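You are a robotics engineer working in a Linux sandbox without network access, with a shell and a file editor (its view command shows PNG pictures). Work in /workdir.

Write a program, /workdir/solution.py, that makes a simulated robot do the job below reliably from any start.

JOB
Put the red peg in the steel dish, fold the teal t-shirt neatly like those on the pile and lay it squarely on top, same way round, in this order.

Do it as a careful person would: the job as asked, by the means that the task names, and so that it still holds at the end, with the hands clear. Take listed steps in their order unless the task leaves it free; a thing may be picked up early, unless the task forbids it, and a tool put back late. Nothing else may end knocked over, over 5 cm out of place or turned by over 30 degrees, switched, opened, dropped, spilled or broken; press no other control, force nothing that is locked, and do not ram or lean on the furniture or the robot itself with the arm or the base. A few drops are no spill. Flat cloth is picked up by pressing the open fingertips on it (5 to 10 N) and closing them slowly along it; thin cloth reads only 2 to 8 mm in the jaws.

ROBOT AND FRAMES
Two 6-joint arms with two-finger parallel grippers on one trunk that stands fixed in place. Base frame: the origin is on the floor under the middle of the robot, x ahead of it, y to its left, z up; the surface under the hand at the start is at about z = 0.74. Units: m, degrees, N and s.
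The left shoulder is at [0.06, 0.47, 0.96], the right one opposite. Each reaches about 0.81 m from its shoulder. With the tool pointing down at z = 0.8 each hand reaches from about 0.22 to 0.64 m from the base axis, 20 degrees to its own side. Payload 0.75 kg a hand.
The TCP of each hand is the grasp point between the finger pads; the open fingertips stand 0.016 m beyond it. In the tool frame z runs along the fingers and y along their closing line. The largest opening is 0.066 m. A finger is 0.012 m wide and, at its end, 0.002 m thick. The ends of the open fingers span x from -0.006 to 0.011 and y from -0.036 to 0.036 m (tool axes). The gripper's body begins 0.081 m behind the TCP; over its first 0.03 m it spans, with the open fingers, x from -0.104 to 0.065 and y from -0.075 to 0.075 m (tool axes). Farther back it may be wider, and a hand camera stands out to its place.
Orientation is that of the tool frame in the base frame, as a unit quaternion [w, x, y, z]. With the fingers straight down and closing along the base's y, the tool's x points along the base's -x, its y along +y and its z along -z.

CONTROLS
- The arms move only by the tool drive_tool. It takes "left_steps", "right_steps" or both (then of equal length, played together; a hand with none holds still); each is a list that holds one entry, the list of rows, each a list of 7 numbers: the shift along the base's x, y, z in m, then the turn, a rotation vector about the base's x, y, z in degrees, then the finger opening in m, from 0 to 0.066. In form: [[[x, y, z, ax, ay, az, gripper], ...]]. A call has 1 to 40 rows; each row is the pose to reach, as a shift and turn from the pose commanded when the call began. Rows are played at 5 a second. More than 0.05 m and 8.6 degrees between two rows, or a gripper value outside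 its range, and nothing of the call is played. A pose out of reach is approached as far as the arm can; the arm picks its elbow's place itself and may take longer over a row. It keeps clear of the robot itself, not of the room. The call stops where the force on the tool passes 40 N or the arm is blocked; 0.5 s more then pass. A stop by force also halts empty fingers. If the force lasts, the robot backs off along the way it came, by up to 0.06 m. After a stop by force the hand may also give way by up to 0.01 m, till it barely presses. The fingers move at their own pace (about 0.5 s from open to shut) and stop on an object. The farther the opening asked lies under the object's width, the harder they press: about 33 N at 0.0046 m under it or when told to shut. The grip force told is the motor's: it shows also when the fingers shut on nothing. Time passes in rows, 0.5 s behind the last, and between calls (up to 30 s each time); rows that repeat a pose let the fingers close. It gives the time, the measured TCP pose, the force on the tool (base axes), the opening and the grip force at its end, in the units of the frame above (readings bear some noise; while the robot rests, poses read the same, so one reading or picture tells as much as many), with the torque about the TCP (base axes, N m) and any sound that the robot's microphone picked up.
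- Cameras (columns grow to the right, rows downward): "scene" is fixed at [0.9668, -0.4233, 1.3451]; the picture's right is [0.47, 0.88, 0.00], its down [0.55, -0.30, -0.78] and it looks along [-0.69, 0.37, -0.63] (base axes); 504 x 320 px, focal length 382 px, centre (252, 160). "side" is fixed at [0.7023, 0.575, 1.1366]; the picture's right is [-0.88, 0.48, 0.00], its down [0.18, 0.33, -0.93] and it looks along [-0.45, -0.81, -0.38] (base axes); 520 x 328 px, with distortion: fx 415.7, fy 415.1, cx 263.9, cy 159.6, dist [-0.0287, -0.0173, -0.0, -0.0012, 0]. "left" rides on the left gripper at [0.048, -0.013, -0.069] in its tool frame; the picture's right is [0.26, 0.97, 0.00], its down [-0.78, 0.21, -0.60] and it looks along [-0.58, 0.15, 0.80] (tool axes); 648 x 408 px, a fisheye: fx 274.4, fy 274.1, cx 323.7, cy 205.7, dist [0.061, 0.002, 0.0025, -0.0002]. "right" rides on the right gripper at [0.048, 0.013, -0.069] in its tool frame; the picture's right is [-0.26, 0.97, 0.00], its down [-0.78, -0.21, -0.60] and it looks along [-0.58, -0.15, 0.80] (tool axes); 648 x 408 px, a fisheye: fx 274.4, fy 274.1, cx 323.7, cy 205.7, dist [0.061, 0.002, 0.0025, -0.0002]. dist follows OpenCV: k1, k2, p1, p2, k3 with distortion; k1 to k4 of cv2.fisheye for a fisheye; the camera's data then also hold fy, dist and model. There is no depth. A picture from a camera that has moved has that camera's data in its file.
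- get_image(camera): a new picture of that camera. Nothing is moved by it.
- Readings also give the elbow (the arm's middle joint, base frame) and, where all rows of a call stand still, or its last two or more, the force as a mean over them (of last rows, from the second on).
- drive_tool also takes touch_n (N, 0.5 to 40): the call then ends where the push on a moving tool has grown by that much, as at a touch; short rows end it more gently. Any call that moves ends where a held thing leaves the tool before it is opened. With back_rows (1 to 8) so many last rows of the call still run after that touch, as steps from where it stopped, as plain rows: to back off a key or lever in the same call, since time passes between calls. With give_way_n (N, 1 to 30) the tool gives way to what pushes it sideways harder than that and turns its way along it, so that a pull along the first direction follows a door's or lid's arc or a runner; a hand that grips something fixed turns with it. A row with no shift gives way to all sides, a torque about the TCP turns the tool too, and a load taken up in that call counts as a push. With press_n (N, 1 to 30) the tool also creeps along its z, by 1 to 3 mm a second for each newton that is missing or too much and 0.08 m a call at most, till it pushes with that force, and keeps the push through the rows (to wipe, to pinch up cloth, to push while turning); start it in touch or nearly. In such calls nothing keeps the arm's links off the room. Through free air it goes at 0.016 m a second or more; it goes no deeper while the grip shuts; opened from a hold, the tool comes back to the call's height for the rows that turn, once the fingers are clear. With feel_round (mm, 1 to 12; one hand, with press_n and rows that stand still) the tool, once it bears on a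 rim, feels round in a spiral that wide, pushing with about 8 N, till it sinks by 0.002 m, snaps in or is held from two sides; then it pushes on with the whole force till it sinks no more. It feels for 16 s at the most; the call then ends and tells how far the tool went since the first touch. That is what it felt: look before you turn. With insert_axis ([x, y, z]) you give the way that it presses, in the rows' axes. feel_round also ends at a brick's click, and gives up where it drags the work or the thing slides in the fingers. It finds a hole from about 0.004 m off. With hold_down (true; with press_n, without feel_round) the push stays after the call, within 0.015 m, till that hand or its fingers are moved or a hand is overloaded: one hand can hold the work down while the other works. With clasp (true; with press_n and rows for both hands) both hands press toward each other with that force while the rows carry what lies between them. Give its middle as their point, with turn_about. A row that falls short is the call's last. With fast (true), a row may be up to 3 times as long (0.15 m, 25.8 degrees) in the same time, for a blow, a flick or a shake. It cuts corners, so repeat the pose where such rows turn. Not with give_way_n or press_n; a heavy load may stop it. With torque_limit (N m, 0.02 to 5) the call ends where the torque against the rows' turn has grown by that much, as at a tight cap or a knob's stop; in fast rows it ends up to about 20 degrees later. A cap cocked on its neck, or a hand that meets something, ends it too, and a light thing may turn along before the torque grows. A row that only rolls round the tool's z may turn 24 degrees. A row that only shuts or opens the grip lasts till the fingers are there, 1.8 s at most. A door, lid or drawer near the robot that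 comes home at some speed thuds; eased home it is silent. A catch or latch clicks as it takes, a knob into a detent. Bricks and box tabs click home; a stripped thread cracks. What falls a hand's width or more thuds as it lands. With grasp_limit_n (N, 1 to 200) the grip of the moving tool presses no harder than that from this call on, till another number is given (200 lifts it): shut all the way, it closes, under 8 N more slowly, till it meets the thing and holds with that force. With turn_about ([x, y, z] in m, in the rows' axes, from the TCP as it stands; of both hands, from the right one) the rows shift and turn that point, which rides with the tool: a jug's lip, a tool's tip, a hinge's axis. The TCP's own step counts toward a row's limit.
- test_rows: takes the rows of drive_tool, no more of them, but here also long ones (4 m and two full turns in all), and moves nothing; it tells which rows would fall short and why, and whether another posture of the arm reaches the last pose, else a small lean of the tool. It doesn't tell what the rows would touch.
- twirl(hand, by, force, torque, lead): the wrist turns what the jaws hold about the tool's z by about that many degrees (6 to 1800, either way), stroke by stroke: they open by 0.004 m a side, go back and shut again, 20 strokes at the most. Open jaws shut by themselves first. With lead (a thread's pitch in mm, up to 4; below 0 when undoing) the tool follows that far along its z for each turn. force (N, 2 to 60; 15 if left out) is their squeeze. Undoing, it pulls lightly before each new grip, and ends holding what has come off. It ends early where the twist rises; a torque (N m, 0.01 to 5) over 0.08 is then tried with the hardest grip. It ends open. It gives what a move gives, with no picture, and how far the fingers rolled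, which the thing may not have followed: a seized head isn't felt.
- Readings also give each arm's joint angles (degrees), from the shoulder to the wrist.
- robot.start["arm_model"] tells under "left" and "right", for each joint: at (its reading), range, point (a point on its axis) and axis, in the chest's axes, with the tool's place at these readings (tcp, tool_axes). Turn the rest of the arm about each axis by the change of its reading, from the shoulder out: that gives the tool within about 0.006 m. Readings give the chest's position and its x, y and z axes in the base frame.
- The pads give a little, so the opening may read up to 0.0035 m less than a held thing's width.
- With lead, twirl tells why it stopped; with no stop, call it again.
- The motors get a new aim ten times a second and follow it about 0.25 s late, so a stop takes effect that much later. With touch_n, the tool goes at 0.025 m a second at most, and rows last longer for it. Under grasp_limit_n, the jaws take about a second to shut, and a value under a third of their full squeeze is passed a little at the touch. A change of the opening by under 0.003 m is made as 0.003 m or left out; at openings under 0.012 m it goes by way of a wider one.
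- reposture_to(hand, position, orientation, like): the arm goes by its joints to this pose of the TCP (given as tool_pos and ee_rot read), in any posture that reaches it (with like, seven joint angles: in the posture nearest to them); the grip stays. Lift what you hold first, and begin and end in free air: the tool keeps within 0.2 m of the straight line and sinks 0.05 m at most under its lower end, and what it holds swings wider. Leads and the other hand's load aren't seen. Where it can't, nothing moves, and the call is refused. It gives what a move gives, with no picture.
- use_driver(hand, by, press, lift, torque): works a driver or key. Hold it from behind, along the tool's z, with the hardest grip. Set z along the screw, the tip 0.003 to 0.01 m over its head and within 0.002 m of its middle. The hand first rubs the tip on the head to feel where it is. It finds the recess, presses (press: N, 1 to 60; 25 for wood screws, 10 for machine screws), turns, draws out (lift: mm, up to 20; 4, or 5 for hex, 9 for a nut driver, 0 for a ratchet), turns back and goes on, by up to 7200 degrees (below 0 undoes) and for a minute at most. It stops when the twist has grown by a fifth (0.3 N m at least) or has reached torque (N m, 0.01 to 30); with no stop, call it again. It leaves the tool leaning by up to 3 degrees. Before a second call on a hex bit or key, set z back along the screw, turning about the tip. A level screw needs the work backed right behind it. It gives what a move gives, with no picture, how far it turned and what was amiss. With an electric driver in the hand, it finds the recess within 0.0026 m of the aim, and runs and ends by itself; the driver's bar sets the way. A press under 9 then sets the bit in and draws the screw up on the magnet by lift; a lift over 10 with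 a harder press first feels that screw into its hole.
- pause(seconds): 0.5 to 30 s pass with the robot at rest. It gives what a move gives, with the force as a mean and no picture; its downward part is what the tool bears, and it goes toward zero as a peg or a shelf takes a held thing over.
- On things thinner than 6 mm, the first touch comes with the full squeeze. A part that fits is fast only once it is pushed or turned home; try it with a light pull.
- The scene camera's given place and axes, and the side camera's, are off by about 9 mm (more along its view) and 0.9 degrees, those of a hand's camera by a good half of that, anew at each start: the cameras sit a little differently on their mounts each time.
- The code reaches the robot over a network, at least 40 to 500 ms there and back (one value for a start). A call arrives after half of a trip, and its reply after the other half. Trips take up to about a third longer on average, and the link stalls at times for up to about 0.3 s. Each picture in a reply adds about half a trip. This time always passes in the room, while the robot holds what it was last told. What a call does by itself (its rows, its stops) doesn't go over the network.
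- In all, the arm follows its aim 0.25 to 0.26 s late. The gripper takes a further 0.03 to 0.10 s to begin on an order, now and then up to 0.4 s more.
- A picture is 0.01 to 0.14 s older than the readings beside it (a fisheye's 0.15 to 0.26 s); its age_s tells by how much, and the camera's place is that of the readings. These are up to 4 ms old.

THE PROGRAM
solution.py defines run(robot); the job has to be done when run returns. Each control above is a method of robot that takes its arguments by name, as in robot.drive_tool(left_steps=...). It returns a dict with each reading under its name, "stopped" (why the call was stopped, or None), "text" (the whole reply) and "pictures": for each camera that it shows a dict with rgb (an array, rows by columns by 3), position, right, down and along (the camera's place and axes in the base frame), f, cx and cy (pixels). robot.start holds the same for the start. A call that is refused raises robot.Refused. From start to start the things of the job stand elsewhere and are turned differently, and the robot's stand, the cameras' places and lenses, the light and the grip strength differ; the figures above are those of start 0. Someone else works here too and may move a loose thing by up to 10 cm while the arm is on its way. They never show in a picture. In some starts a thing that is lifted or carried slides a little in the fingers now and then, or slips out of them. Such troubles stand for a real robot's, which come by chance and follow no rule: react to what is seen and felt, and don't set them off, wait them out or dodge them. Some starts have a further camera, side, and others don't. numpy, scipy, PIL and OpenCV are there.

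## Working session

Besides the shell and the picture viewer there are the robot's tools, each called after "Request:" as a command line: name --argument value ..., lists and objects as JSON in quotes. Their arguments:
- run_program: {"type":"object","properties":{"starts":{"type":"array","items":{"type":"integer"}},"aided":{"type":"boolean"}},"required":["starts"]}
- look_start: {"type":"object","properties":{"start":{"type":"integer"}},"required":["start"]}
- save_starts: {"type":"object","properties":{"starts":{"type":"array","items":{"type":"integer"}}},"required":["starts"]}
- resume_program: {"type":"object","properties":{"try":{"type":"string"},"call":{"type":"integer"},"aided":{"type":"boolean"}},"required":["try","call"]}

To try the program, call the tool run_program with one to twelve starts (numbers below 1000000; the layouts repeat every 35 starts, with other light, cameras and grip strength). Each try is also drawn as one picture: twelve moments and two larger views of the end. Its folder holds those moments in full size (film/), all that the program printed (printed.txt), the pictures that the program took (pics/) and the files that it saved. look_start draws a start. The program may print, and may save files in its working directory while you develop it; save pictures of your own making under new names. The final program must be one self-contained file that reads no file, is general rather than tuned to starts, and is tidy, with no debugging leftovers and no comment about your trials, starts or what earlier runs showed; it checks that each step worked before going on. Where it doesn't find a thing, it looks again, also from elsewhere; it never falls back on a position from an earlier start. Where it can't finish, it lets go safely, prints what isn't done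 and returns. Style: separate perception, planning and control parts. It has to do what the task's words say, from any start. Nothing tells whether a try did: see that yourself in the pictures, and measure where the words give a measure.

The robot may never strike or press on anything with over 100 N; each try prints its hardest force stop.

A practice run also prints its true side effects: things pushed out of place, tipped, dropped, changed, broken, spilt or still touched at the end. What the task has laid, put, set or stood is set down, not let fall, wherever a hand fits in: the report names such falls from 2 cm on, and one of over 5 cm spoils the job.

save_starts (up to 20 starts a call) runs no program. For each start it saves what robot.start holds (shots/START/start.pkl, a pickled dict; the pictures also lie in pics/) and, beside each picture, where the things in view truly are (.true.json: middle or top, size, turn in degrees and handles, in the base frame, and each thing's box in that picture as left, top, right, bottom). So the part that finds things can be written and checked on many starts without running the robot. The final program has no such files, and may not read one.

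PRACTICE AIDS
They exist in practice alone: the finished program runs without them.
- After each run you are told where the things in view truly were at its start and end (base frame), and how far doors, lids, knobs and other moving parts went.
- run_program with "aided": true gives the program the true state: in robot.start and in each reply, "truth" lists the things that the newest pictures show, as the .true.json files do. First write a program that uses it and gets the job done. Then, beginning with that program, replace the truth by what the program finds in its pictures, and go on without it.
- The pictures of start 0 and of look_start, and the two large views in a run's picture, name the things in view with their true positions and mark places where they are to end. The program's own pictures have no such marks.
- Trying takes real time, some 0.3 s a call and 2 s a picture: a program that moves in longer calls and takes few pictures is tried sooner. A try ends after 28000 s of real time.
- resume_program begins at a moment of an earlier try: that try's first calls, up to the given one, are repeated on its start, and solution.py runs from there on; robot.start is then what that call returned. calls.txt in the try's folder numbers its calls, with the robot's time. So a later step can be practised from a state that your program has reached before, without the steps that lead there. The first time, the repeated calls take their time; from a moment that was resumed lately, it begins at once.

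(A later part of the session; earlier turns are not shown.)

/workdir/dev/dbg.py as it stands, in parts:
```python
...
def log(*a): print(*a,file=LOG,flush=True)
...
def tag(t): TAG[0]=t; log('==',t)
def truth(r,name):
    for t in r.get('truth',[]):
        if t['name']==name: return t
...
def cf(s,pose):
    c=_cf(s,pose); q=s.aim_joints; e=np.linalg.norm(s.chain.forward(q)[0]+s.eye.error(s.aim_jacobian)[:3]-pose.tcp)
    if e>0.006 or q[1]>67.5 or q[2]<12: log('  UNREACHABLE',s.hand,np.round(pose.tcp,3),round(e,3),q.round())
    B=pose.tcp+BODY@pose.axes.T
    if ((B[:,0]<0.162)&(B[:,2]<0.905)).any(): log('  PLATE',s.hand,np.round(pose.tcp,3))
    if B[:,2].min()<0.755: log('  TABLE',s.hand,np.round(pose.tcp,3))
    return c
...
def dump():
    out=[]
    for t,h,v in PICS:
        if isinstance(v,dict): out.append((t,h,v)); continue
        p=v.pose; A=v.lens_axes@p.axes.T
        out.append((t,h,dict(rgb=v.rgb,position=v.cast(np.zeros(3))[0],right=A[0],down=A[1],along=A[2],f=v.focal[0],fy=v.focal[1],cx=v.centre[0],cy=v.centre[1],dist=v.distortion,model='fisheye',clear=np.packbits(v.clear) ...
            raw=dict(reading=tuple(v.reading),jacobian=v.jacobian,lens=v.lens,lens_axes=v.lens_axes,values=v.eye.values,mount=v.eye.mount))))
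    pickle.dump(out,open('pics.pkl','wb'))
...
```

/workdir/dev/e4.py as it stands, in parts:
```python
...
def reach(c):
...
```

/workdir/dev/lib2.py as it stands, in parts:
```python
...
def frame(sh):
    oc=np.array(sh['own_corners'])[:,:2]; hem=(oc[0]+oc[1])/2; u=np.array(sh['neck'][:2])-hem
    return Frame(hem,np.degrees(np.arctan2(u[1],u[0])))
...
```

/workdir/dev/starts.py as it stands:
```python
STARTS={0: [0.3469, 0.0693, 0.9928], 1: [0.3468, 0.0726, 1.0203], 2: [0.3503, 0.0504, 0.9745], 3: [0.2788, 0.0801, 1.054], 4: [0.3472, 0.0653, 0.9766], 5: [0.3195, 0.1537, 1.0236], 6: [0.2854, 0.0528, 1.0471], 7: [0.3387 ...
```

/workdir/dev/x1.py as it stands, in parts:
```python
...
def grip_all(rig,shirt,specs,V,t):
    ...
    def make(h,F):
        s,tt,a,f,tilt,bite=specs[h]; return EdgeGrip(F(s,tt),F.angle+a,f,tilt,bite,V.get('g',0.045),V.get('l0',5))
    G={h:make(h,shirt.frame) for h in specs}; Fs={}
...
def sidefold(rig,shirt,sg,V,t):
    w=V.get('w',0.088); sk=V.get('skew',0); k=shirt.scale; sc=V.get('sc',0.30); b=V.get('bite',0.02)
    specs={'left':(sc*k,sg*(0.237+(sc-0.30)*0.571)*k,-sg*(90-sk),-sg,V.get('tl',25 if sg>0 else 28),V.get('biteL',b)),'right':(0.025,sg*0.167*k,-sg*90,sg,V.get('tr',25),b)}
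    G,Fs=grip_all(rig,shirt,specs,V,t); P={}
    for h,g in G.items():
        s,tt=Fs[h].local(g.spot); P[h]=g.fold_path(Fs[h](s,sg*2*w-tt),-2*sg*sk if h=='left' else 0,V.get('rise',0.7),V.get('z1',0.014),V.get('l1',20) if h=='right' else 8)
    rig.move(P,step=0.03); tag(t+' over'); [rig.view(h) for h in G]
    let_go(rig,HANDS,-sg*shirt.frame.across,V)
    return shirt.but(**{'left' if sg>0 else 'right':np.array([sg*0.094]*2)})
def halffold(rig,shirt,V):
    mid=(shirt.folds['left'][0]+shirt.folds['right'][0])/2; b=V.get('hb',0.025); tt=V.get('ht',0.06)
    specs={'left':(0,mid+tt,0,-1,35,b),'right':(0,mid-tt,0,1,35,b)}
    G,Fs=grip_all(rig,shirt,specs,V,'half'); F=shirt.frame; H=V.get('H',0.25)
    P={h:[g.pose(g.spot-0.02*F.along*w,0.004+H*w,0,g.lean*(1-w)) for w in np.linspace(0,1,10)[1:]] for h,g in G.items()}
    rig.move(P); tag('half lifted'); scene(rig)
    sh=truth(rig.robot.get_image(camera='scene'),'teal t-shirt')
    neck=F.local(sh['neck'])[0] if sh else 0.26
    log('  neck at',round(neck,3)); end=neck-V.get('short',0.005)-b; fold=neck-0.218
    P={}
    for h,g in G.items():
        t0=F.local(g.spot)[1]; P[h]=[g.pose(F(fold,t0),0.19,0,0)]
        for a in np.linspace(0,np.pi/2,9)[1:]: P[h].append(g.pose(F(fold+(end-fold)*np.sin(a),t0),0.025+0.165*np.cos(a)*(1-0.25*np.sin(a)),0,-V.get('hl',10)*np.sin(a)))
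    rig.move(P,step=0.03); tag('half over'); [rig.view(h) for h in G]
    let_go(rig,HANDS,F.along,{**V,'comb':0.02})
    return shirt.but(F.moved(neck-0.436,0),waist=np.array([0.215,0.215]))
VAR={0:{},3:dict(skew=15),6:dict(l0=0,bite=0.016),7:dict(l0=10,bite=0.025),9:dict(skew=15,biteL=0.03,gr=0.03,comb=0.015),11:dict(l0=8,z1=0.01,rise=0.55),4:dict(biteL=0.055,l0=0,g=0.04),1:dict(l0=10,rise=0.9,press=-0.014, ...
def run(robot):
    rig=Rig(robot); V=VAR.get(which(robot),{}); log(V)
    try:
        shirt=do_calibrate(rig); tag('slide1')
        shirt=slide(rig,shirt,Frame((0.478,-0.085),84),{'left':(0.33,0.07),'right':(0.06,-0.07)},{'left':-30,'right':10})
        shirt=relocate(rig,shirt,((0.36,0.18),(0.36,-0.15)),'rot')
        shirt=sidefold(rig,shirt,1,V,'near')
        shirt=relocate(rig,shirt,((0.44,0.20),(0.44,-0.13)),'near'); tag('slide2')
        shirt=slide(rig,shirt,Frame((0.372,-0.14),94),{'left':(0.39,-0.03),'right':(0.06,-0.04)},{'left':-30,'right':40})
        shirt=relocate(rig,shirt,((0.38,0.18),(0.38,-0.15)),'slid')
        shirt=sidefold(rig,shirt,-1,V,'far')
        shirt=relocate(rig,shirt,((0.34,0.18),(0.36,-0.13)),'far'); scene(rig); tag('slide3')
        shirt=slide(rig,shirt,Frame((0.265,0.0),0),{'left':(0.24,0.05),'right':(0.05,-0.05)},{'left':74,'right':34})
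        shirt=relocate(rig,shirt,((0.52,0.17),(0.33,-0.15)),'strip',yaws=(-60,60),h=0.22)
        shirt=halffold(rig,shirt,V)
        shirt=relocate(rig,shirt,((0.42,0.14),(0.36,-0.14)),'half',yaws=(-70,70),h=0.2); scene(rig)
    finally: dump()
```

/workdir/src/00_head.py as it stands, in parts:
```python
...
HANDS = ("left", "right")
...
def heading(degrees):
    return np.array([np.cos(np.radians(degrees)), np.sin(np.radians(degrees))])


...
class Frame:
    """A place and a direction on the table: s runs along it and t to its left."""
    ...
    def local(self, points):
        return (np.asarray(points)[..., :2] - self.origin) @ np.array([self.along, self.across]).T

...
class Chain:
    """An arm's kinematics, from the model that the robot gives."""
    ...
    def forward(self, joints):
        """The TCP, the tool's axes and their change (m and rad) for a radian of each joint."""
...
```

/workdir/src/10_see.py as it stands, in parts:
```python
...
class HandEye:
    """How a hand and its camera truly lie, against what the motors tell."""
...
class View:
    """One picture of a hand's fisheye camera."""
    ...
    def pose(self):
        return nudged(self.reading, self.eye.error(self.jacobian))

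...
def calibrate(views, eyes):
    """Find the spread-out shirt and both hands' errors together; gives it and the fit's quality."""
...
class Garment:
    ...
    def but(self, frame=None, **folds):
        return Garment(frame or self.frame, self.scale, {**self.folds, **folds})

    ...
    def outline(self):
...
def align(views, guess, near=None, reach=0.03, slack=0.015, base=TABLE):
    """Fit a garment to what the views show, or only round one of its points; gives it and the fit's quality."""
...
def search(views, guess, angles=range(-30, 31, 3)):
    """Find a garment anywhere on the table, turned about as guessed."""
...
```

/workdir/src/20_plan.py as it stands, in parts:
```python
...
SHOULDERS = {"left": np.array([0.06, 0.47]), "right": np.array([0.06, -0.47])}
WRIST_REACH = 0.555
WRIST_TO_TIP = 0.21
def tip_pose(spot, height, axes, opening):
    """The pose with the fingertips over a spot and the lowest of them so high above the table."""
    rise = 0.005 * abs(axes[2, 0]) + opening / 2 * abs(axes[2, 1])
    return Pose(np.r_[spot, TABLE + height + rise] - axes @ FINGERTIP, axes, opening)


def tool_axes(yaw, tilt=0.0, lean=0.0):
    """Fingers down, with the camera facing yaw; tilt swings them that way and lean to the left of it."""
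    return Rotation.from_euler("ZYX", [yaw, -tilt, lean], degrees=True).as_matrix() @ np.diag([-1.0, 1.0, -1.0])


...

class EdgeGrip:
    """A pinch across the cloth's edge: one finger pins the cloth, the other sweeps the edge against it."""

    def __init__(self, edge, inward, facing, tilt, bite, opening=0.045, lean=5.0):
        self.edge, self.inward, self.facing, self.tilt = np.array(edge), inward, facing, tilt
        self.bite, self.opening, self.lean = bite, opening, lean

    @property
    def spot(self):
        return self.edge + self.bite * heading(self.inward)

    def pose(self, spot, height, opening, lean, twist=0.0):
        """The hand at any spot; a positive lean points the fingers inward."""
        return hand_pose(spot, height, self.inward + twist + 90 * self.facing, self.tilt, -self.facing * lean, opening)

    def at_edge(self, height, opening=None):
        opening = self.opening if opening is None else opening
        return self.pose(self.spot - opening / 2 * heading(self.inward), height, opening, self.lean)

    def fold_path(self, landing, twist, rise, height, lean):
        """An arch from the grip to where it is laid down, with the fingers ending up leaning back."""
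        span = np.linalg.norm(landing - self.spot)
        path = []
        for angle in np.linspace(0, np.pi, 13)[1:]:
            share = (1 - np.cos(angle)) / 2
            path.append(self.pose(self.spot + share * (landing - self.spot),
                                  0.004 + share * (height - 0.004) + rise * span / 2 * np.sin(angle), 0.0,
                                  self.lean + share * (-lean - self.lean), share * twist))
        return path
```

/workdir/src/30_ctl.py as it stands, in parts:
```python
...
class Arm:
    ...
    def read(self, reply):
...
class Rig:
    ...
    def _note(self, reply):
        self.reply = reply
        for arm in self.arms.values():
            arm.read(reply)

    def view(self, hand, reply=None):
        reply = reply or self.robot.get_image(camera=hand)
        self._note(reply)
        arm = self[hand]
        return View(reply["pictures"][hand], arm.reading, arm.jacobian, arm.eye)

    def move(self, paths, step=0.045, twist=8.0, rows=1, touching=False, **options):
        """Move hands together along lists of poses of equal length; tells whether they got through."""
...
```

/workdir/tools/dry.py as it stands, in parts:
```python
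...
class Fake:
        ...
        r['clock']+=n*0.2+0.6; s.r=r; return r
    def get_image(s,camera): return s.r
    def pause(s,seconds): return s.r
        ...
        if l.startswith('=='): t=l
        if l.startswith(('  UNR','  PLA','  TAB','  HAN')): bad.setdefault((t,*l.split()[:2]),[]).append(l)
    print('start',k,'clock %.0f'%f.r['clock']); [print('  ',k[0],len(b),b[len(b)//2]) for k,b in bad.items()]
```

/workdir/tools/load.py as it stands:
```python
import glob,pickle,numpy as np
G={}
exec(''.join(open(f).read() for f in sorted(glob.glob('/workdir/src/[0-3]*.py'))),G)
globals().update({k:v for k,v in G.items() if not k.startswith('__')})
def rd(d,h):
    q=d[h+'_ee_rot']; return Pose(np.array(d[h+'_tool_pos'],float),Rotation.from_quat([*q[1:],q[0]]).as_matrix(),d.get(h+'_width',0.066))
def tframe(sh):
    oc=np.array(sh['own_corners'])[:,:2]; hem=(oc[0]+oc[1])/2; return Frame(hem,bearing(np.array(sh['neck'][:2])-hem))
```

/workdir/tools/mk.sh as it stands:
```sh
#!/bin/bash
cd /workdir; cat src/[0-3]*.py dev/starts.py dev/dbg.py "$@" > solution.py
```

```bash
cd /workdir; python3 - <<'E'
s=open('dev/x1.py').read()
s=s.replace("Frame((0.372,-0.14),94)","Frame((0.36,-0.14),94)").replace("V.get('tl',25 if sg>0 else 28)","V.get('tl',27 if sg>0 else 32)").replace("V.get('tr',25)","V.get('tr',25 if sg>0 else 30)").replace("if h=='right' else 8)","if h=='right' else (5 if sg>0 else 0))")
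open('dev/x1.py','w').write(s)
s=open('dev/dbg.py').read()
s=s.replace("    B=pose.tcp","    if abs(q[4])<15: log('  WRIST',s.hand,np.round(pose.tcp,3),q.round())\n    B=pose.tcp")
open('dev/dbg.py','w').write(s)
E
sed -i "s/'  TAB','  HAN'/'  TAB','  HAN','  WRI'/" tools/dry.py; tools/mk.sh dev/x1.py; python3 tools/dry.py 0,3,1
```

```text
start 0 clock 88
   == far pinch 4   WRIST right [ 0.384 -0.117  0.782] [  44.   29.  117.   91.    8. -133.]
   == far over 9   WRIST right [ 0.372 -0.118  0.774] [  45.   29.  119.  114.    8. -155.]
   == far 1   WRIST right [ 0.353 -0.12   0.85 ] [ 49.  16. 120.  15.  11. -46.]
   == slide3 1   HANDS CLOSE 0.04
   == strip 1   WRIST left [0.266 0.066 0.812] [  57.   22.  121.   75.   14. -102.]
   == strip 1   WRIST right [ 0.266 -0.066  0.812] [  57.   22.  121.   75.   14. -102.]
   == half hover 5   WRIST left [0.266 0.066 0.772] [  57.   29.  121.  101.   14. -129.]
   == half hover 5   WRIST right [ 0.266 -0.066  0.772] [  57.   29.  121.  101.   14. -129.]
start 3 clock 89
   == rot 2   WRIST left [0.269 0.241 0.8  ] [  39.    8.  147.   85.   14. -123.]
   == near hover 1   WRIST left [0.269 0.241 0.78 ] [  39.   13.  147.  105.   14. -143.]
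   == near over 2   UNREACHABLE left [0.584 0.214 0.798] 0.0 [ 17.  69.  28.  26.  91. -96.]
   == far hover 3   UNREACHABLE left [0.58  0.18  0.752] 0.0 [ 19.  70.  37.  33.  77. -93.]
   == far pinch 2   WRIST left [0.296 0.166 0.772] [  45.   22.  135.  113.   14. -136.]
   == far pinch 4   WRIST right [ 0.384 -0.117  0.782] [  44.   29.  117.   91.    8. -133.]
   == far over 9   WRIST left [0.286 0.165 0.772] [  47.   21.  136.  118.   14. -140.]
   == far over 3   PLATE left [0.266 0.164 0.797]
   == far over 9   WRIST right [ 0.372 -0.118  0.774] [  45.   29.  119.  114.    8. -155.]
   == far 1   WRIST left [0.272 0.165 0.849] [ 51.   5. 136.  38.  14. -49.]
   == far 1   WRIST right [ 0.353 -0.12   0.85 ] [ 49.  16. 120.  15.  11. -45.]
   == slide3 1   HANDS CLOSE 0.04
   == strip 1   WRIST left [0.266 0.066 0.812] [  57.   22.  121.   75.   14. -102.]
   == strip 1   WRIST right [ 0.266 -0.066  0.812] [  57.   22.  121.   75.   14. -102.]
   == half hover 5   WRIST left [0.266 0.066 0.772] [  57.   29.  121.  101.   14. -129.]
   == half hover 5   WRIST right [ 0.266 -0.066  0.772] [  57.   29.  121.  101.   14. -129.]
start 1 clock 91
   == near hover 11   WRIST right [ 0.315 -0.046  0.747] [ 58.  36. 107.   7.  10. -30.]
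   == near pinch 1   WRIST right [ 0.332 -0.047  0.76 ] [ 56.  35. 105.  11.  13. -36.]
   == far pinch 6   WRIST right [ 0.384 -0.117  0.785] [  44.   29.  117.   87.    8. -129.]
   == far over 9   WRIST right [ 0.375 -0.118  0.774] [  45.   30.  118.  111.    8. -152.]
   == far 1   WRIST right [ 0.362 -0.12   0.85 ] [ 48.  17. 119.  16.  12. -48.]
   == slide3 1   HANDS CLOSE 0.04
   == strip 2   WRIST left [0.265 0.066 0.813] [  60.   21.  123.   89.    8. -114.]
   == strip 2   WRIST right [ 0.265 -0.066  0.813] [  60.   21.  123.   89.    8. -113.]
   == half hover 12   WRIST left [0.271 0.066 0.747] [  59.   33.  122.  141.   13. -167.]
   == half hover 12   WRIST right [ 0.271 -0.066  0.747] [  59.   33.  122.  141.   13. -167.]
   == half pinch 3   WRIST left [0.285 0.066 0.79 ] [  56.   26.  121.   97.   11. -125.]
   == half pinch 3   WRIST right [ 0.285 -0.066  0.79 ] [  56.   26.  121.   97.   11. -125.]
```

```bash
cd /workdir; python3 - <<'E'
s=open('src/20_plan.py').read()
a=s.index('class EdgeGrip')
s=s[:a]+'''class EdgeGrip:
    """A pinch across the cloth's edge: one finger pins the cloth, the other sweeps the edge against it."""

    def __init__(self, hand, edge, inward, facing, least_tilt, bite, opening=0.045, lean=5.0):
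        self.hand, self.edge, self.inward, self.facing = hand, np.array(edge), inward, facing
        self.least_tilt, self.bite, self.opening, self.lean = least_tilt, bite, opening, lean
        self.spot = self.edge + bite * heading(inward)
        self.tilt = self.tilt_for([self.edge, self.spot], lean)

    def axes(self, tilt, lean, twist=0.0):
        """A positive lean points the fingers inward."""
        return tool_axes(self.inward + twist + 90 * self.facing, tilt, -self.facing * lean)

    def tilt_for(self, spots, lean, twist=0.0):
        """The least tilt along the edge that brings these spots into reach."""
        for tilt in np.sign(self.least_tilt) * np.arange(abs(self.least_tilt), 40):
            wrists = np.array(spots) - WRIST_TO_TIP * self.axes(tilt, lean, twist)[:2, 2]
            if np.linalg.norm(wrists - SHOULDERS[self.hand], axis=1).max() < WRIST_REACH:
                break
        return tilt

    def at_edge(self, height, opening=None):
        opening = self.opening if opening is None else opening
        return tip_pose(self.spot - opening / 2 * heading(self.inward), height, self.axes(self.tilt, self.lean), opening)

    def carry(self, points, lean, twist=0.0):
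        """Poses through points (x, y, height), turning evenly until the fingers lean back."""
        points = np.array(points)
        tilt = self.tilt_for([points[-1, :2], points[-1, :2] + 0.02 * heading(self.inward)], -lean, twist)
        shares = np.clip((points[:, :2] - self.spot) @ heading(self.inward)
                         / ((points[-1, :2] - self.spot) @ heading(self.inward)), 0, 1)
        return [tip_pose(point[:2], point[2], self.axes(self.tilt + share * (tilt - self.tilt),
                                                        self.lean - share * (lean + self.lean), share * twist), 0.0)
                for point, share in zip(points, shares)]


def arch(start, end, rise, height):
    """Points on half an ellipse from a spot on the table to a height over another."""
    angles = np.linspace(0, np.pi, 13)[1:]
    shares = (1 - np.cos(angles)) / 2
    heights = 0.004 + shares * (height - 0.004) + rise * np.linalg.norm(end - start) / 2 * np.sin(angles)
    return np.c_[start + shares[:, None] * (end - start), heights]


'''
open('src/20_plan.py','w').write(s)
s=open('dev/x1.py').read()
s=s.replace("EdgeGrip(F(s,tt)","EdgeGrip(h,F(s,tt)").replace("V.get('tl',27 if sg>0 else 32)","V.get('tl',10)").replace("V.get('tr',25 if sg>0 else 30)","V.get('tr',10)")
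s=s.replace("g.fold_path(Fs[h](s,sg*2*w-tt),-2*sg*sk if h=='left' else 0,V.get('rise',0.7),V.get('z1',0.014),V.get('l1',20) if h=='right' else (5 if sg>0 else 0))","g.carry(arch(g.spot,Fs[h](s,sg*2*w-tt),V.get('rise',0.7),V.get('z1',0.014)),V.get('l1',18) if h=='right' else (5 if sg>0 else 0),-2*sg*sk if h=='left' else 0)")
s=s.replace("Frame((0.36,-0.14),94)","Frame((0.335,-0.11),89)")
s=s.replace("specs={'left':(0,mid+tt,0,-1,35,b),'right':(0,mid-tt,0,1,35,b)}","specs={'left':(0,mid+tt,0,1,-16,b),'right':(0,mid-tt,0,-1,-16,b)}")
s=s.replace("[g.pose(g.spot-0.02*F.along*w,0.004+H*w,0,g.lean*(1-w)) for w in np.linspace(0,1,10)[1:]]","[tip_pose(g.spot-0.02*F.along*w,0.004+H*w,g.axes(g.tilt,g.lean),0) for w in np.linspace(0,1,10)[1:]]")
a=s.index("        t0=F.local"); b=s.index("    rig.move(P,step=0.03); tag('half over')")
s=s[:a]+"""        t0=F.local(g.spot)[1]
        P[h]=g.carry([np.r_[F(fold+(end-fold)*np.sin(a),t0),0.025+0.165*np.cos(a)*(1-0.25*np.sin(a))] for a in np.linspace(0,np.pi/2,9)],V.get('hl',5))
"""+s[b:]
s=s.replace("V.get('ht',0.06)","V.get('ht',0.062)")
open('dev/x1.py','w').write(s)
s=open('dev/dbg.py').read()
s=s.replace("    B=pose.tcp","    if abs(q[5])>168: log('  ROLL',s.hand,np.round(pose.tcp,3),q.round())\n    B=pose.tcp")
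open('dev/dbg.py','w').write(s)
E
sed -i "s/'  HAN','  WRI'/'  HAN','  WRI','  ROL'/" tools/dry.py; tools/mk.sh dev/x1.py; python3 tools/dry.py 0,3,1
```

```text
start 0 clock 93
   == near hover 3   WRIST left [0.273 0.237 0.751] [ 45.  20. 136.  19.  14. -69.]
   == slide3 1   HANDS CLOSE 0.039
start 3 clock 94
   == near hover 9   WRIST left [0.28  0.238 0.75 ] [ 46.  20. 136.   7.  13. -42.]
   == near over 4   UNREACHABLE left [0.585 0.217 0.798] 0.003 [  14.   70.   30.   38.   91. -102.]
   == slid 1   UNREACHABLE left [0.583 0.191 0.81 ] 0.0 [ 16.  69.  31.  39.  88. -96.]
   == far hover 11   UNREACHABLE left [0.58  0.192 0.752] 0.004 [  16.   70.   39.   39.   79. -102.]
   == slide3 1   HANDS CLOSE 0.039
start 1 clock 96
   == near hover 11   WRIST left [0.275 0.237 0.746] [ 47.  21. 138.   7.   7. -55.]
   == near pinch 1   WRIST left [0.293 0.235 0.767] [ 44.  17. 136.   8.  13. -58.]
   == far hover 3   UNREACHABLE left [0.583 0.192 0.747] 0.0 [ 15.  69.  43.  42.  74. -93.]
   == slide3 1   HANDS CLOSE 0.039
```

```bash
cd /workdir; sed -i "s/V.get('tl',10)/V.get('tl',2)/" dev/x1.py; tools/mk.sh dev/x1.py; python3 tools/dry.py 0,1
```

```text
start 0 clock 93
   == slide3 1   HANDS CLOSE 0.039
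start 1 clock 96
   == far hover 3   UNREACHABLE left [0.583 0.192 0.747] 0.0 [ 15.  69.  43.  42.  74. -93.]
   == slide3 1   HANDS CLOSE 0.039
```

Request:
run_program --starts '[0,3,6,7,9,11,4,1]' --aided true

```text
start 0: the program crashed; ended at 3 s after 2 calls; force stops 0; side effects: none; picture: runs/008_start0/film.png
truly, at the start (base frame, m): red peg middle [0.318, -0.205, 0.748], turned -177.0 degrees; tee dish top [0.56, -0.35, 0.744], turned -90.0 degrees; teal t-shirt middle [0.492, 0.151, 0.742], its own corners (two of the hem, then the upper outer ends) [[0.312, -0.07, 0.742], [0.225, 0.252, 0.742], [0.537, 0.425, 0.743], [0.668, -0.062, 0.743]], the middle of its top edge [0.688, 0.204, 0.742], 100% lying open; folded orange t-shirt middle [0.345, -0.433, 0.792], turned -87.0 degrees; folded yellow t-shirt middle [0.358, -0.431, 0.771], turned -86.0 degrees; steel dish middle [0.56, -0.35, 0.754], turned -90.0 degrees; folded red t-shirt middle [0.351, -0.428, 0.75], turned -89.0 degrees; red peg box middle [0.43, -0.605, 0.755], turned -3.0 degrees; yellow laundry soap middle [0.295, -0.605, 0.755], turned 3.0 degrees; green starch box middle [0.42, -0.7, 0.756], turned 1.0 degrees; purple whitener bottle middle [0.53, -0.71, 0.775], turned -90.0 degrees
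truly, at the end (base frame, m): red peg middle [0.318, -0.205, 0.748], turned -177.0 degrees; tee dish top [0.56, -0.35, 0.744], turned -90.0 degrees; teal t-shirt middle [0.492, 0.151, 0.742], its own corners (two of the hem, then the upper outer ends) [[0.312, -0.07, 0.742], [0.225, 0.252, 0.742], [0.537, 0.425, 0.743], [0.668, -0.062, 0.743]], the middle of its top edge [0.688, 0.204, 0.742], 100% lying open; folded orange t-shirt middle [0.345, -0.433, 0.792], turned -87.0 degrees; folded yellow t-shirt middle [0.358, -0.431, 0.771], turned -86.0 degrees; silver key cap middle [0.295, 0.485, 0.75], turned 180.0 degrees; green key cap middle [0.37, 0.485, 0.75], turned 180.0 degrees; folded red t-shirt middle [0.351, -0.428, 0.75], turned -89.0 degrees; steel dish middle [0.56, -0.35, 0.754], turned -90.0 degrees; silver key cap middle [0.295, 0.54, 0.75], turned 180.0 degrees; silver key cap middle [0.37, 0.54, 0.75], turned 180.0 degrees
Traceback (most recent call last):
  File "solution.py", line 782, in run
    shirt=do_calibrate(rig); tag('slide1')
  File "solution.py", line 722, in do_calibrate
    rig.move({'left':hand_pose(*l),'right':hand_pose(*r)}); views+=[rig.view(h) for h in HANDS]
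                                                                    ~~~~~~~~^^^
  File "solution.py", line 697, in vw
    v=_vw(s,hand,reply); PICS.append((TAG[0],hand,v)); sh=truth(s.reply,'teal t-shirt')
  File "solution.py", line 633, in view
    self._note(reply)
    ~~~~~~~~~~^^^^^^^
  File "solution.py", line 629, in _note
    arm.read(reply)
    ~~~~~~~~^^^^^^^
  File "solution.py", line 567, in read
    w, x, y, z = reply[self.hand + "_ee_rot"]
                 ~~~~~^^^^^^^^^^^^^^^^^^^^^^^
KeyError: 'left_ee_rot'

start 3: the program crashed; ended at 2 s after 2 calls; force stops 0; side effects: none; picture: runs/008_start3/film.png
truly, at the start (base frame, m): red peg middle [0.437, -0.194, 0.748], turned 38.0 degrees; tee dish top [0.56, -0.35, 0.744], turned -90.0 degrees; teal t-shirt middle [0.517, 0.13, 0.742], its own corners (two of the hem, then the upper outer ends) [[0.31, -0.066, 0.742], [0.265, 0.264, 0.742], [0.597, 0.395, 0.743], [0.665, -0.105, 0.743]], the middle of its top edge [0.718, 0.157, 0.742], 100% lying open; folded orange t-shirt middle [0.342, -0.424, 0.792], turned -88.0 degrees; folded yellow t-shirt middle [0.355, -0.423, 0.771], turned -87.0 degrees; folded red t-shirt middle [0.347, -0.42, 0.75], turned -90.0 degrees; steel dish middle [0.56, -0.35, 0.754], turned -90.0 degrees
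truly, at the end (base frame, m): red peg middle [0.437, -0.194, 0.748], turned 38.0 degrees; tee dish top [0.56, -0.35, 0.744], turned -90.0 degrees; teal t-shirt middle [0.517, 0.13, 0.742], its own corners (two of the hem, then the upper outer ends) [[0.31, -0.066, 0.742], [0.265, 0.264, 0.742], [0.597, 0.395, 0.743], [0.665, -0.105, 0.743]], the middle of its top edge [0.718, 0.157, 0.742], 100% lying open; folded orange t-shirt middle [0.342, -0.424, 0.792], turned -88.0 degrees; folded yellow t-shirt middle [0.355, -0.423, 0.771], turned -87.0 degrees; silver key cap middle [0.295, 0.485, 0.75], turned 180.0 degrees; green key cap middle [0.37, 0.485, 0.75], turned 180.0 degrees; folded red t-shirt middle [0.347, -0.42, 0.75], turned -90.0 degrees; silver key cap middle [0.295, 0.54, 0.75], turned 180.0 degrees; silver key cap middle [0.37, 0.54, 0.75], turned 180.0 degrees; steel dish middle [0.56, -0.35, 0.754], turned -90.0 degrees
Traceback (most recent call last):
  File "solution.py", line 782, in run
    shirt=do_calibrate(rig); tag('slide1')
  File "solution.py", line 722, in do_calibrate
    rig.move({'left':hand_pose(*l),'right':hand_pose(*r)}); views+=[rig.view(h) for h in HANDS]
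                                                                    ~~~~~~~~^^^
  File "solution.py", line 697, in vw
    v=_vw(s,hand,reply); PICS.append((TAG[0],hand,v)); sh=truth(s.reply,'teal t-shirt')
  File "solution.py", line 633, in view
    self._note(reply)
    ~~~~~~~~~~^^^^^^^
  File "solution.py", line 629, in _note
    arm.read(reply)
    ~~~~~~~~^^^^^^^
  File "solution.py", line 567, in read
    w, x, y, z = reply[self.hand + "_ee_rot"]
                 ~~~~~^^^^^^^^^^^^^^^^^^^^^^^
KeyError: 'left_ee_rot'

start 6: the program crashed; ended at 2 s after 2 calls; force stops 0; side effects: none; picture: runs/008_start6/film.png
truly, at the start (base frame, m): red peg middle [0.283, -0.172, 0.748], turned -126.0 degrees; tee dish top [0.56, -0.35, 0.744], turned -90.0 degrees; teal t-shirt middle [0.493, 0.182, 0.742], its own corners (two of the hem, then the upper outer ends) [[0.288, -0.016, 0.742], [0.24, 0.314, 0.742], [0.571, 0.448, 0.743], [0.643, -0.052, 0.743]], the middle of its top edge [0.694, 0.211, 0.742], 100% lying open; folded orange t-shirt middle [0.343, -0.39, 0.792], turned -87.0 degrees; folded yellow t-shirt middle [0.356, -0.388, 0.771], turned -86.0 degrees; folded red t-shirt middle [0.349, -0.385, 0.75], turned -88.0 degrees; steel dish middle [0.56, -0.35, 0.754], turned -90.0 degrees; yellow laundry soap middle [0.295, -0.605, 0.755], turned 3.0 degrees; red peg box middle [0.43, -0.605, 0.755], turned -3.0 degrees
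truly, at the end (base frame, m): red peg middle [0.283, -0.172, 0.748], turned -126.0 degrees; tee dish top [0.56, -0.35, 0.744], turned -90.0 degrees; teal t-shirt middle [0.493, 0.182, 0.742], its own corners (two of the hem, then the upper outer ends) [[0.288, -0.016, 0.742], [0.24, 0.314, 0.742], [0.571, 0.448, 0.743], [0.643, -0.052, 0.743]], the middle of its top edge [0.694, 0.211, 0.742], 100% lying open; folded orange t-shirt middle [0.343, -0.39, 0.792], turned -87.0 degrees; folded yellow t-shirt middle [0.356, -0.388, 0.771], turned -86.0 degrees; folded red t-shirt middle [0.349, -0.385, 0.75], turned -88.0 degrees; silver key cap middle [0.295, 0.485, 0.75], turned 180.0 degrees; green key cap middle [0.37, 0.485, 0.75], turned 180.0 degrees; steel dish middle [0.56, -0.35, 0.754], turned -90.0 degrees; silver key cap middle [0.295, 0.54, 0.75], turned -180.0 degrees; silver key cap middle [0.37, 0.54, 0.75], turned -180.0 degrees
Traceback (most recent call last):
  File "solution.py", line 782, in run
    shirt=do_calibrate(rig); tag('slide1')
  File "solution.py", line 722, in do_calibrate
    rig.move({'left':hand_pose(*l),'right':hand_pose(*r)}); views+=[rig.view(h) for h in HANDS]
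                                                                    ~~~~~~~~^^^
  File "solution.py", line 697, in vw
    v=_vw(s,hand,reply); PICS.append((TAG[0],hand,v)); sh=truth(s.reply,'teal t-shirt')
  File "solution.py", line 633, in view
    self._note(reply)
    ~~~~~~~~~~^^^^^^^
  File "solution.py", line 629, in _note
    arm.read(reply)
    ~~~~~~~~^^^^^^^
  File "solution.py", line 567, in read
    w, x, y, z = reply[self.hand + "_ee_rot"]
                 ~~~~~^^^^^^^^^^^^^^^^^^^^^^^
KeyError: 'left_ee_rot'

start 7: the program crashed; ended at 2 s after 2 calls; force stops 0; side effects: none; picture: runs/008_start7/film.png
truly, at the start (base frame, m): red peg middle [0.386, -0.184, 0.748], turned 26.0 degrees; tee dish top [0.51, -0.35, 0.744], turned -90.0 degrees; teal t-shirt middle [0.453, 0.11, 0.742], its own corners (two of the hem, then the upper outer ends) [[0.254, -0.095, 0.742], [0.196, 0.233, 0.742], [0.522, 0.378, 0.743], [0.61, -0.118, 0.743]], the middle of its top edge [0.653, 0.145, 0.742], 100% lying open; folded orange t-shirt middle [0.302, -0.422, 0.792], turned -91.0 degrees; folded yellow t-shirt middle [0.313, -0.425, 0.771], turned -90.0 degrees; steel dish middle [0.51, -0.35, 0.754], turned -90.0 degrees; folded red t-shirt middle [0.306, -0.421, 0.75], turned -93.0 degrees; red peg box middle [0.38, -0.605, 0.755], turned -3.0 degrees; yellow laundry soap middle [0.245, -0.605, 0.755], turned 3.0 degrees
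truly, at the end (base frame, m): red peg middle [0.386, -0.184, 0.748], turned 26.0 degrees; tee dish top [0.51, -0.35, 0.744], turned -90.0 degrees; teal t-shirt middle [0.453, 0.11, 0.742], its own corners (two of the hem, then the upper outer ends) [[0.254, -0.095, 0.742], [0.196, 0.233, 0.742], [0.522, 0.378, 0.743], [0.61, -0.118, 0.743]], the middle of its top edge [0.653, 0.145, 0.742], 100% lying open; folded orange t-shirt middle [0.302, -0.422, 0.792], turned -91.0 degrees; folded yellow t-shirt middle [0.313, -0.425, 0.771], turned -90.0 degrees; folded red t-shirt middle [0.306, -0.421, 0.75], turned -93.0 degrees; green key cap middle [0.32, 0.485, 0.75], turned 180.0 degrees; steel dish middle [0.51, -0.35, 0.754], turned -90.0 degrees; silver key cap middle [0.245, 0.485, 0.75], turned 180.0 degrees; silver key cap middle [0.32, 0.54, 0.75], turned 180.0 degrees; silver key cap middle [0.245, 0.54, 0.75], turned 180.0 degrees; black display block middle [0.415, 0.54, 0.746], turned -90.0 degrees
Traceback (most recent call last):
  File "solution.py", line 782, in run
    shirt=do_calibrate(rig); tag('slide1')
  File "solution.py", line 722, in do_calibrate
    rig.move({'left':hand_pose(*l),'right':hand_pose(*r)}); views+=[rig.view(h) for h in HANDS]
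                                                                    ~~~~~~~~^^^
  File "solution.py", line 697, in vw
    v=_vw(s,hand,reply); PICS.append((TAG[0],hand,v)); sh=truth(s.reply,'teal t-shirt')
  File "solution.py", line 633, in view
    self._note(reply)
    ~~~~~~~~~~^^^^^^^
  File "solution.py", line 629, in _note
    arm.read(reply)
    ~~~~~~~~^^^^^^^
  File "solution.py", line 567, in read
    w, x, y, z = reply[self.hand + "_ee_rot"]
                 ~~~~~^^^^^^^^^^^^^^^^^^^^^^^
KeyError: 'left_ee_rot'

start 9: the program crashed; ended at 1 s after 2 calls; force stops 0; side effects: none; picture: runs/008_start9/film.png
truly, at the start (base frame, m): red peg middle [0.332, -0.154, 0.748], turned -148.0 degrees; tee dish top [0.51, -0.3, 0.744], turned -90.0 degrees; teal t-shirt middle [0.438, 0.18, 0.742], its own corners (two of the hem, then the upper outer ends) [[0.222, -0.006, 0.742], [0.193, 0.326, 0.742], [0.531, 0.442, 0.743], [0.574, -0.061, 0.743]], the middle of its top edge [0.64, 0.198, 0.742], 100% lying open; folded orange t-shirt middle [0.297, -0.328, 0.792], turned -95.0 degrees; folded yellow t-shirt middle [0.307, -0.334, 0.771], turned -94.0 degrees; folded red t-shirt middle [0.301, -0.33, 0.75], turned -97.0 degrees; steel dish middle [0.51, -0.3, 0.754], turned -90.0 degrees; red peg box middle [0.38, -0.555, 0.755], turned -3.0 degrees; yellow laundry soap middle [0.245, -0.555, 0.755], turned 3.0 degrees
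truly, at the end (base frame, m): red peg middle [0.332, -0.154, 0.748], turned -148.0 degrees; tee dish top [0.51, -0.3, 0.744], turned -90.0 degrees; teal t-shirt middle [0.438, 0.18, 0.742], its own corners (two of the hem, then the upper outer ends) [[0.222, -0.006, 0.742], [0.193, 0.326, 0.742], [0.531, 0.442, 0.743], [0.574, -0.061, 0.743]], the middle of its top edge [0.64, 0.198, 0.742], 100% lying open; folded orange t-shirt middle [0.297, -0.328, 0.792], turned -95.0 degrees; folded yellow t-shirt middle [0.307, -0.334, 0.771], turned -94.0 degrees; folded red t-shirt middle [0.301, -0.33, 0.75], turned -97.0 degrees; steel dish middle [0.51, -0.3, 0.754], turned -90.0 degrees; green key cap middle [0.32, 0.535, 0.75], turned 180.0 degrees; silver key cap middle [0.245, 0.535, 0.75], turned 180.0 degrees
Traceback (most recent call last):
  File "solution.py", line 782, in run
    shirt=do_calibrate(rig); tag('slide1')
  File "solution.py", line 722, in do_calibrate
    rig.move({'left':hand_pose(*l),'right':hand_pose(*r)}); views+=[rig.view(h) for h in HANDS]
                                                                    ~~~~~~~~^^^
  File "solution.py", line 697, in vw
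    v=_vw(s,hand,reply); PICS.append((TAG[0],hand,v)); sh=truth(s.reply,'teal t-shirt')
  File "solution.py", line 633, in view
    self._note(reply)
    ~~~~~~~~~~^^^^^^^
  File "solution.py", line 629, in _note
    arm.read(reply)
    ~~~~~~~~^^^^^^^
  File "solution.py", line 567, in read
    w, x, y, z = reply[self.hand + "_ee_rot"]
                 ~~~~~^^^^^^^^^^^^^^^^^^^^^^^
KeyError: 'left_ee_rot'

start 11: the program crashed; ended at 2 s after 2 calls; force stops 0; side effects: none; picture: runs/008_start11/film.png
truly, at the start (base frame, m): red peg middle [0.444, -0.211, 0.748], turned -60.0 degrees; tee dish top [0.56, -0.35, 0.744], turned -90.0 degrees; teal t-shirt middle [0.471, 0.111, 0.742], its own corners (two of the hem, then the upper outer ends) [[0.265, -0.086, 0.742], [0.219, 0.243, 0.742], [0.55, 0.377, 0.743], [0.62, -0.123, 0.743]], the middle of its top edge [0.672, 0.139, 0.742], 100% lying open; folded orange t-shirt middle [0.344, -0.411, 0.792], turned -87.0 degrees; folded yellow t-shirt middle [0.357, -0.41, 0.771], turned -86.0 degrees; folded red t-shirt middle [0.351, -0.407, 0.75], turned -89.0 degrees; steel dish middle [0.56, -0.35, 0.754], turned -90.0 degrees; red peg box middle [0.43, -0.605, 0.755], turned -3.0 degrees; yellow laundry soap middle [0.295, -0.605, 0.755], turned 3.0 degrees
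truly, at the end (base frame, m): red peg middle [0.444, -0.211, 0.748], turned -60.0 degrees; tee dish top [0.56, -0.35, 0.744], turned -90.0 degrees; teal t-shirt middle [0.471, 0.111, 0.742], its own corners (two of the hem, then the upper outer ends) [[0.265, -0.086, 0.742], [0.219, 0.243, 0.742], [0.55, 0.377, 0.743], [0.62, -0.123, 0.743]], the middle of its top edge [0.672, 0.139, 0.742], 100% lying open; folded orange t-shirt middle [0.344, -0.411, 0.792], turned -87.0 degrees; folded yellow t-shirt middle [0.357, -0.41, 0.771], turned -86.0 degrees; folded red t-shirt middle [0.351, -0.407, 0.75], turned -89.0 degrees; silver key cap middle [0.295, 0.485, 0.75], turned 180.0 degrees; green key cap middle [0.37, 0.485, 0.75], turned 180.0 degrees; steel dish middle [0.56, -0.35, 0.754], turned -90.0 degrees; silver key cap middle [0.295, 0.54, 0.75], turned 180.0 degrees; silver key cap middle [0.37, 0.54, 0.75], turned 180.0 degrees
Traceback (most recent call last):
  File "solution.py", line 782, in run
    shirt=do_calibrate(rig); tag('slide1')
  File "solution.py", line 722, in do_calibrate
    rig.move({'left':hand_pose(*l),'right':hand_pose(*r)}); views+=[rig.view(h) for h in HANDS]
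                                                                    ~~~~~~~~^^^
  File "solution.py", line 697, in vw
    v=_vw(s,hand,reply); PICS.append((TAG[0],hand,v)); sh=truth(s.reply,'teal t-shirt')
  File "solution.py", line 633, in view
    self._note(reply)
    ~~~~~~~~~~^^^^^^^
  File "solution.py", line 629, in _note
    arm.read(reply)
    ~~~~~~~~^^^^^^^
  File "solution.py", line 567, in read
    w, x, y, z = reply[self.hand + "_ee_rot"]
                 ~~~~~^^^^^^^^^^^^^^^^^^^^^^^
KeyError: 'left_ee_rot'

start 4: the program crashed; ended at 3 s after 2 calls; force stops 0; side effects: none; picture: runs/008_start4/film.png
truly, at the start (base frame, m): red peg middle [0.341, -0.177, 0.748], turned 46.0 degrees; tee dish top [0.51, -0.35, 0.744], turned -90.0 degrees; teal t-shirt middle [0.431, 0.15, 0.742], its own corners (two of the hem, then the upper outer ends) [[0.219, -0.041, 0.742], [0.183, 0.29, 0.742], [0.518, 0.413, 0.743], [0.573, -0.089, 0.743]], the middle of its top edge [0.633, 0.172, 0.742], 100% lying open; steel dish middle [0.51, -0.35, 0.754], turned -90.0 degrees; folded orange t-shirt middle [0.294, -0.401, 0.792], turned -92.0 degrees; red peg box middle [0.38, -0.605, 0.755], turned -3.0 degrees; folded yellow t-shirt middle [0.305, -0.403, 0.771], turned -91.0 degrees; folded red t-shirt middle [0.298, -0.4, 0.75], turned -93.0 degrees; purple whitener bottle middle [0.48, -0.71, 0.775], turned -90.0 degrees; green starch box middle [0.37, -0.7, 0.756], turned 1.0 degrees; yellow laundry soap middle [0.245, -0.605, 0.755], turned 3.0 degrees; blue detergent bar middle [0.24, -0.7, 0.753], turned -2.0 degrees; leaflet middle [0.714, -0.81, 0.873], turned -90.0 degrees
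truly, at the end (base frame, m): red peg middle [0.341, -0.177, 0.748], turned 46.0 degrees; tee dish top [0.51, -0.35, 0.744], turned -90.0 degrees; teal t-shirt middle [0.431, 0.15, 0.742], its own corners (two of the hem, then the upper outer ends) [[0.219, -0.041, 0.742], [0.183, 0.29, 0.742], [0.518, 0.413, 0.743], [0.573, -0.089, 0.743]], the middle of its top edge [0.633, 0.172, 0.742], 100% lying open; folded orange t-shirt middle [0.294, -0.401, 0.792], turned -92.0 degrees; folded yellow t-shirt middle [0.305, -0.403, 0.771], turned -91.0 degrees; folded red t-shirt middle [0.298, -0.4, 0.75], turned -93.0 degrees; green key cap middle [0.32, 0.485, 0.75], turned 180.0 degrees; steel dish middle [0.51, -0.35, 0.754], turned -90.0 degrees; silver key cap middle [0.245, 0.485, 0.75], turned 180.0 degrees; silver key cap middle [0.32, 0.54, 0.75], turned -180.0 degrees; silver key cap middle [0.245, 0.54, 0.75], turned -180.0 degrees; black display block middle [0.415, 0.54, 0.746], turned -90.0 degrees
Traceback (most recent call last):
  File "solution.py", line 782, in run
    shirt=do_calibrate(rig); tag('slide1')
  File "solution.py", line 722, in do_calibrate
    rig.move({'left':hand_pose(*l),'right':hand_pose(*r)}); views+=[rig.view(h) for h in HANDS]
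                                                                    ~~~~~~~~^^^
  File "solution.py", line 697, in vw
    v=_vw(s,hand,reply); PICS.append((TAG[0],hand,v)); sh=truth(s.reply,'teal t-shirt')
  File "solution.py", line 633, in view
    self._note(reply)
    ~~~~~~~~~~^^^^^^^
  File "solution.py", line 629, in _note
    arm.read(reply)
    ~~~~~~~~^^^^^^^
  File "solution.py", line 567, in read
    w, x, y, z = reply[self.hand + "_ee_rot"]
                 ~~~~~^^^^^^^^^^^^^^^^^^^^^^^
KeyError: 'left_ee_rot'

start 1: the program crashed; ended at 2 s after 2 calls; force stops 0; side effects: none; picture: runs/008_start1/film.png
truly, at the start (base frame, m): red peg middle [0.264, -0.159, 0.748], turned -177.0 degrees; tee dish top [0.56, -0.35, 0.744], turned -90.0 degrees; teal t-shirt middle [0.465, 0.13, 0.742], its own corners (two of the hem, then the upper outer ends) [[0.257, -0.065, 0.742], [0.214, 0.265, 0.742], [0.547, 0.395, 0.743], [0.611, -0.106, 0.743]], the middle of its top edge [0.666, 0.156, 0.742], 100% lying open; folded orange t-shirt middle [0.358, -0.343, 0.792], turned -92.0 degrees; folded yellow t-shirt middle [0.369, -0.346, 0.771], turned -91.0 degrees; folded red t-shirt middle [0.362, -0.342, 0.75], turned -93.0 degrees; steel dish middle [0.56, -0.35, 0.754], turned -90.0 degrees; red peg box middle [0.43, -0.605, 0.755], turned -3.0 degrees; yellow laundry soap middle [0.295, -0.605, 0.755], turned 3.0 degrees
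truly, at the end (base frame, m): red peg middle [0.264, -0.159, 0.748], turned -177.0 degrees; tee dish top [0.56, -0.35, 0.744], turned -90.0 degrees; teal t-shirt middle [0.465, 0.13, 0.742], its own corners (two of the hem, then the upper outer ends) [[0.257, -0.065, 0.742], [0.214, 0.265, 0.742], [0.547, 0.395, 0.743], [0.611, -0.106, 0.743]], the middle of its top edge [0.666, 0.156, 0.742], 100% lying open; folded orange t-shirt middle [0.358, -0.343, 0.792], turned -92.0 degrees; folded yellow t-shirt middle [0.369, -0.346, 0.771], turned -91.0 degrees; folded red t-shirt middle [0.362, -0.342, 0.75], turned -93.0 degrees; silver key cap middle [0.295, 0.485, 0.75], turned 180.0 degrees; green key cap middle [0.37, 0.485, 0.75], turned 180.0 degrees; steel dish middle [0.56, -0.35, 0.754], turned -90.0 degrees; silver key cap middle [0.295, 0.54, 0.75], turned 180.0 degrees; silver key cap middle [0.37, 0.54, 0.75], turned 180.0 degrees
Traceback (most recent call last):
  File "solution.py", line 782, in run
    shirt=do_calibrate(rig); tag('slide1')
  File "solution.py", line 722, in do_calibrate
    rig.move({'left':hand_pose(*l),'right':hand_pose(*r)}); views+=[rig.view(h) for h in HANDS]
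                                                                    ~~~~~~~~^^^
  File "solution.py", line 697, in vw
    v=_vw(s,hand,reply); PICS.append((TAG[0],hand,v)); sh=truth(s.reply,'teal t-shirt')
  File "solution.py", line 633, in view
    self._note(reply)
    ~~~~~~~~~~^^^^^^^
  File "solution.py", line 629, in _note
    arm.read(reply)
    ~~~~~~~~^^^^^^^
  File "solution.py", line 567, in read
    w, x, y, z = reply[self.hand + "_ee_rot"]
                 ~~~~~^^^^^^^^^^^^^^^^^^^^^^^
KeyError: 'left_ee_rot'
```

```bash
cd /workdir; python3 - <<'E'
s=open('src/30_ctl.py').read()
s=s.replace('''    def view(self, hand, reply=None):
        reply = reply or self.robot.get_image(camera=hand)
        self._note(reply)
        arm = self[hand]
''','''    def view(self, hand, reply=None):
        reply = reply or self.robot.get_image(camera=hand)
        self.shown = reply
        arm = self[hand]
''')
open('src/30_ctl.py','w').write(s)
s=open('dev/dbg.py').read()
s=s.replace("sh=truth(s.reply,","sh=truth(s.shown,")
s+='''def run(robot):
    import traceback
    try: main(robot)
    except Exception:
        log(traceback.format_exc()); print('EXC',traceback.format_exc().split('\\n')[-2])
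    finally: dump()
'''
open('dev/dbg.py','w').write(s)
s=open('dev/x1.py').read()
s=s.replace("def run(robot)","def main(robot)").replace("    try:\n","    if 1:\n").replace("    finally: dump()\n","")
open('dev/x1.py','w').write(s)
s=open('tools/dry.py').read()
s=s.replace("def get_image(s,camera): return s.r","def get_image(s,camera): return {'pictures':s.start['pictures'],'text':''}")
open('tools/dry.py','w').write(s)
E
tools/mk.sh dev/x1.py; python3 tools/dry.py 0
cat > tools/t_smoke.py <<'E'
# real perception functions on stored pictures
import sys,time; sys.path.insert(0,'tools')
from load import *
log,st=pickle.load(open(f'runs/004_start2/log.pkl','rb')); K={h:Chain(st,h) for h in HANDS}; eyes={h:HandEye() for h in HANDS}
V=[View(d['pic'],rd(d,d['hand']),K[d['hand']].forward(np.array(d[d['hand']+'_joint angles'])[Chain.JOINTS])[2],eyes[d['hand']]) for d in log if 'pic' in d][:17]
t=time.time(); g,q=calibrate(V,list(eyes.values())); print(g.frame.origin,g.frame.angle,q,time.time()-t)
for gg in (g,g.but(left=np.array([.09,.09])),g.but(left=np.array([.09,.09]),right=np.array([-.09,-.09]),waist=np.array([.2,.2]))):
    t=time.time(); s,q=search([V[0],V[10]],gg); print(s.frame.origin,s.frame.angle,s.folds,q,time.time()-t,len(gg.outline))
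s,q=align([V[3]],g,near=(0.025,-0.167),reach=.015,slack=.003); print(s.frame.origin,q)
print(gg.outline.round(3).tolist())
E
python3 tools/t_smoke.py
```

```text
start 0 clock 93
   == slide3 1   HANDS CLOSE 0.039
[0.23514322 0.07696945] 8.226483434858597 0.8739205526770294 2.998673915863037
[0.23515907 0.07789352] 8.121559803818396 {} 0.7455089820359282 0.15337252616882324 22
[0.22740833 0.07589678] 8.845121102680064 {'left': array([0.16595162, 0.16226322])} 0.6781437125748503 0.3996126651763916 18
[0.09664598 0.04711829] 9.923406659154265 {'left': array([0.16897888, 0.15818016]), 'right': array([-0.15854384, -0.1740175 ]), 'waist': array([0.18118233, 0.16287534])} 0.3263473053892216 0.5889513492584229 13
[0.23460155 0.07891333] 1.0
[[0.2, -0.09], [0.438, -0.09], [0.445, -0.073], [0.459, -0.055], [0.449, -0.041], [0.444, -0.02], [0.443, 0.0], [0.444, 0.02], [0.449, 0.041], [0.459, 0.055], [0.445, 0.073], [0.438, 0.09], [0.2, 0.09]]
```

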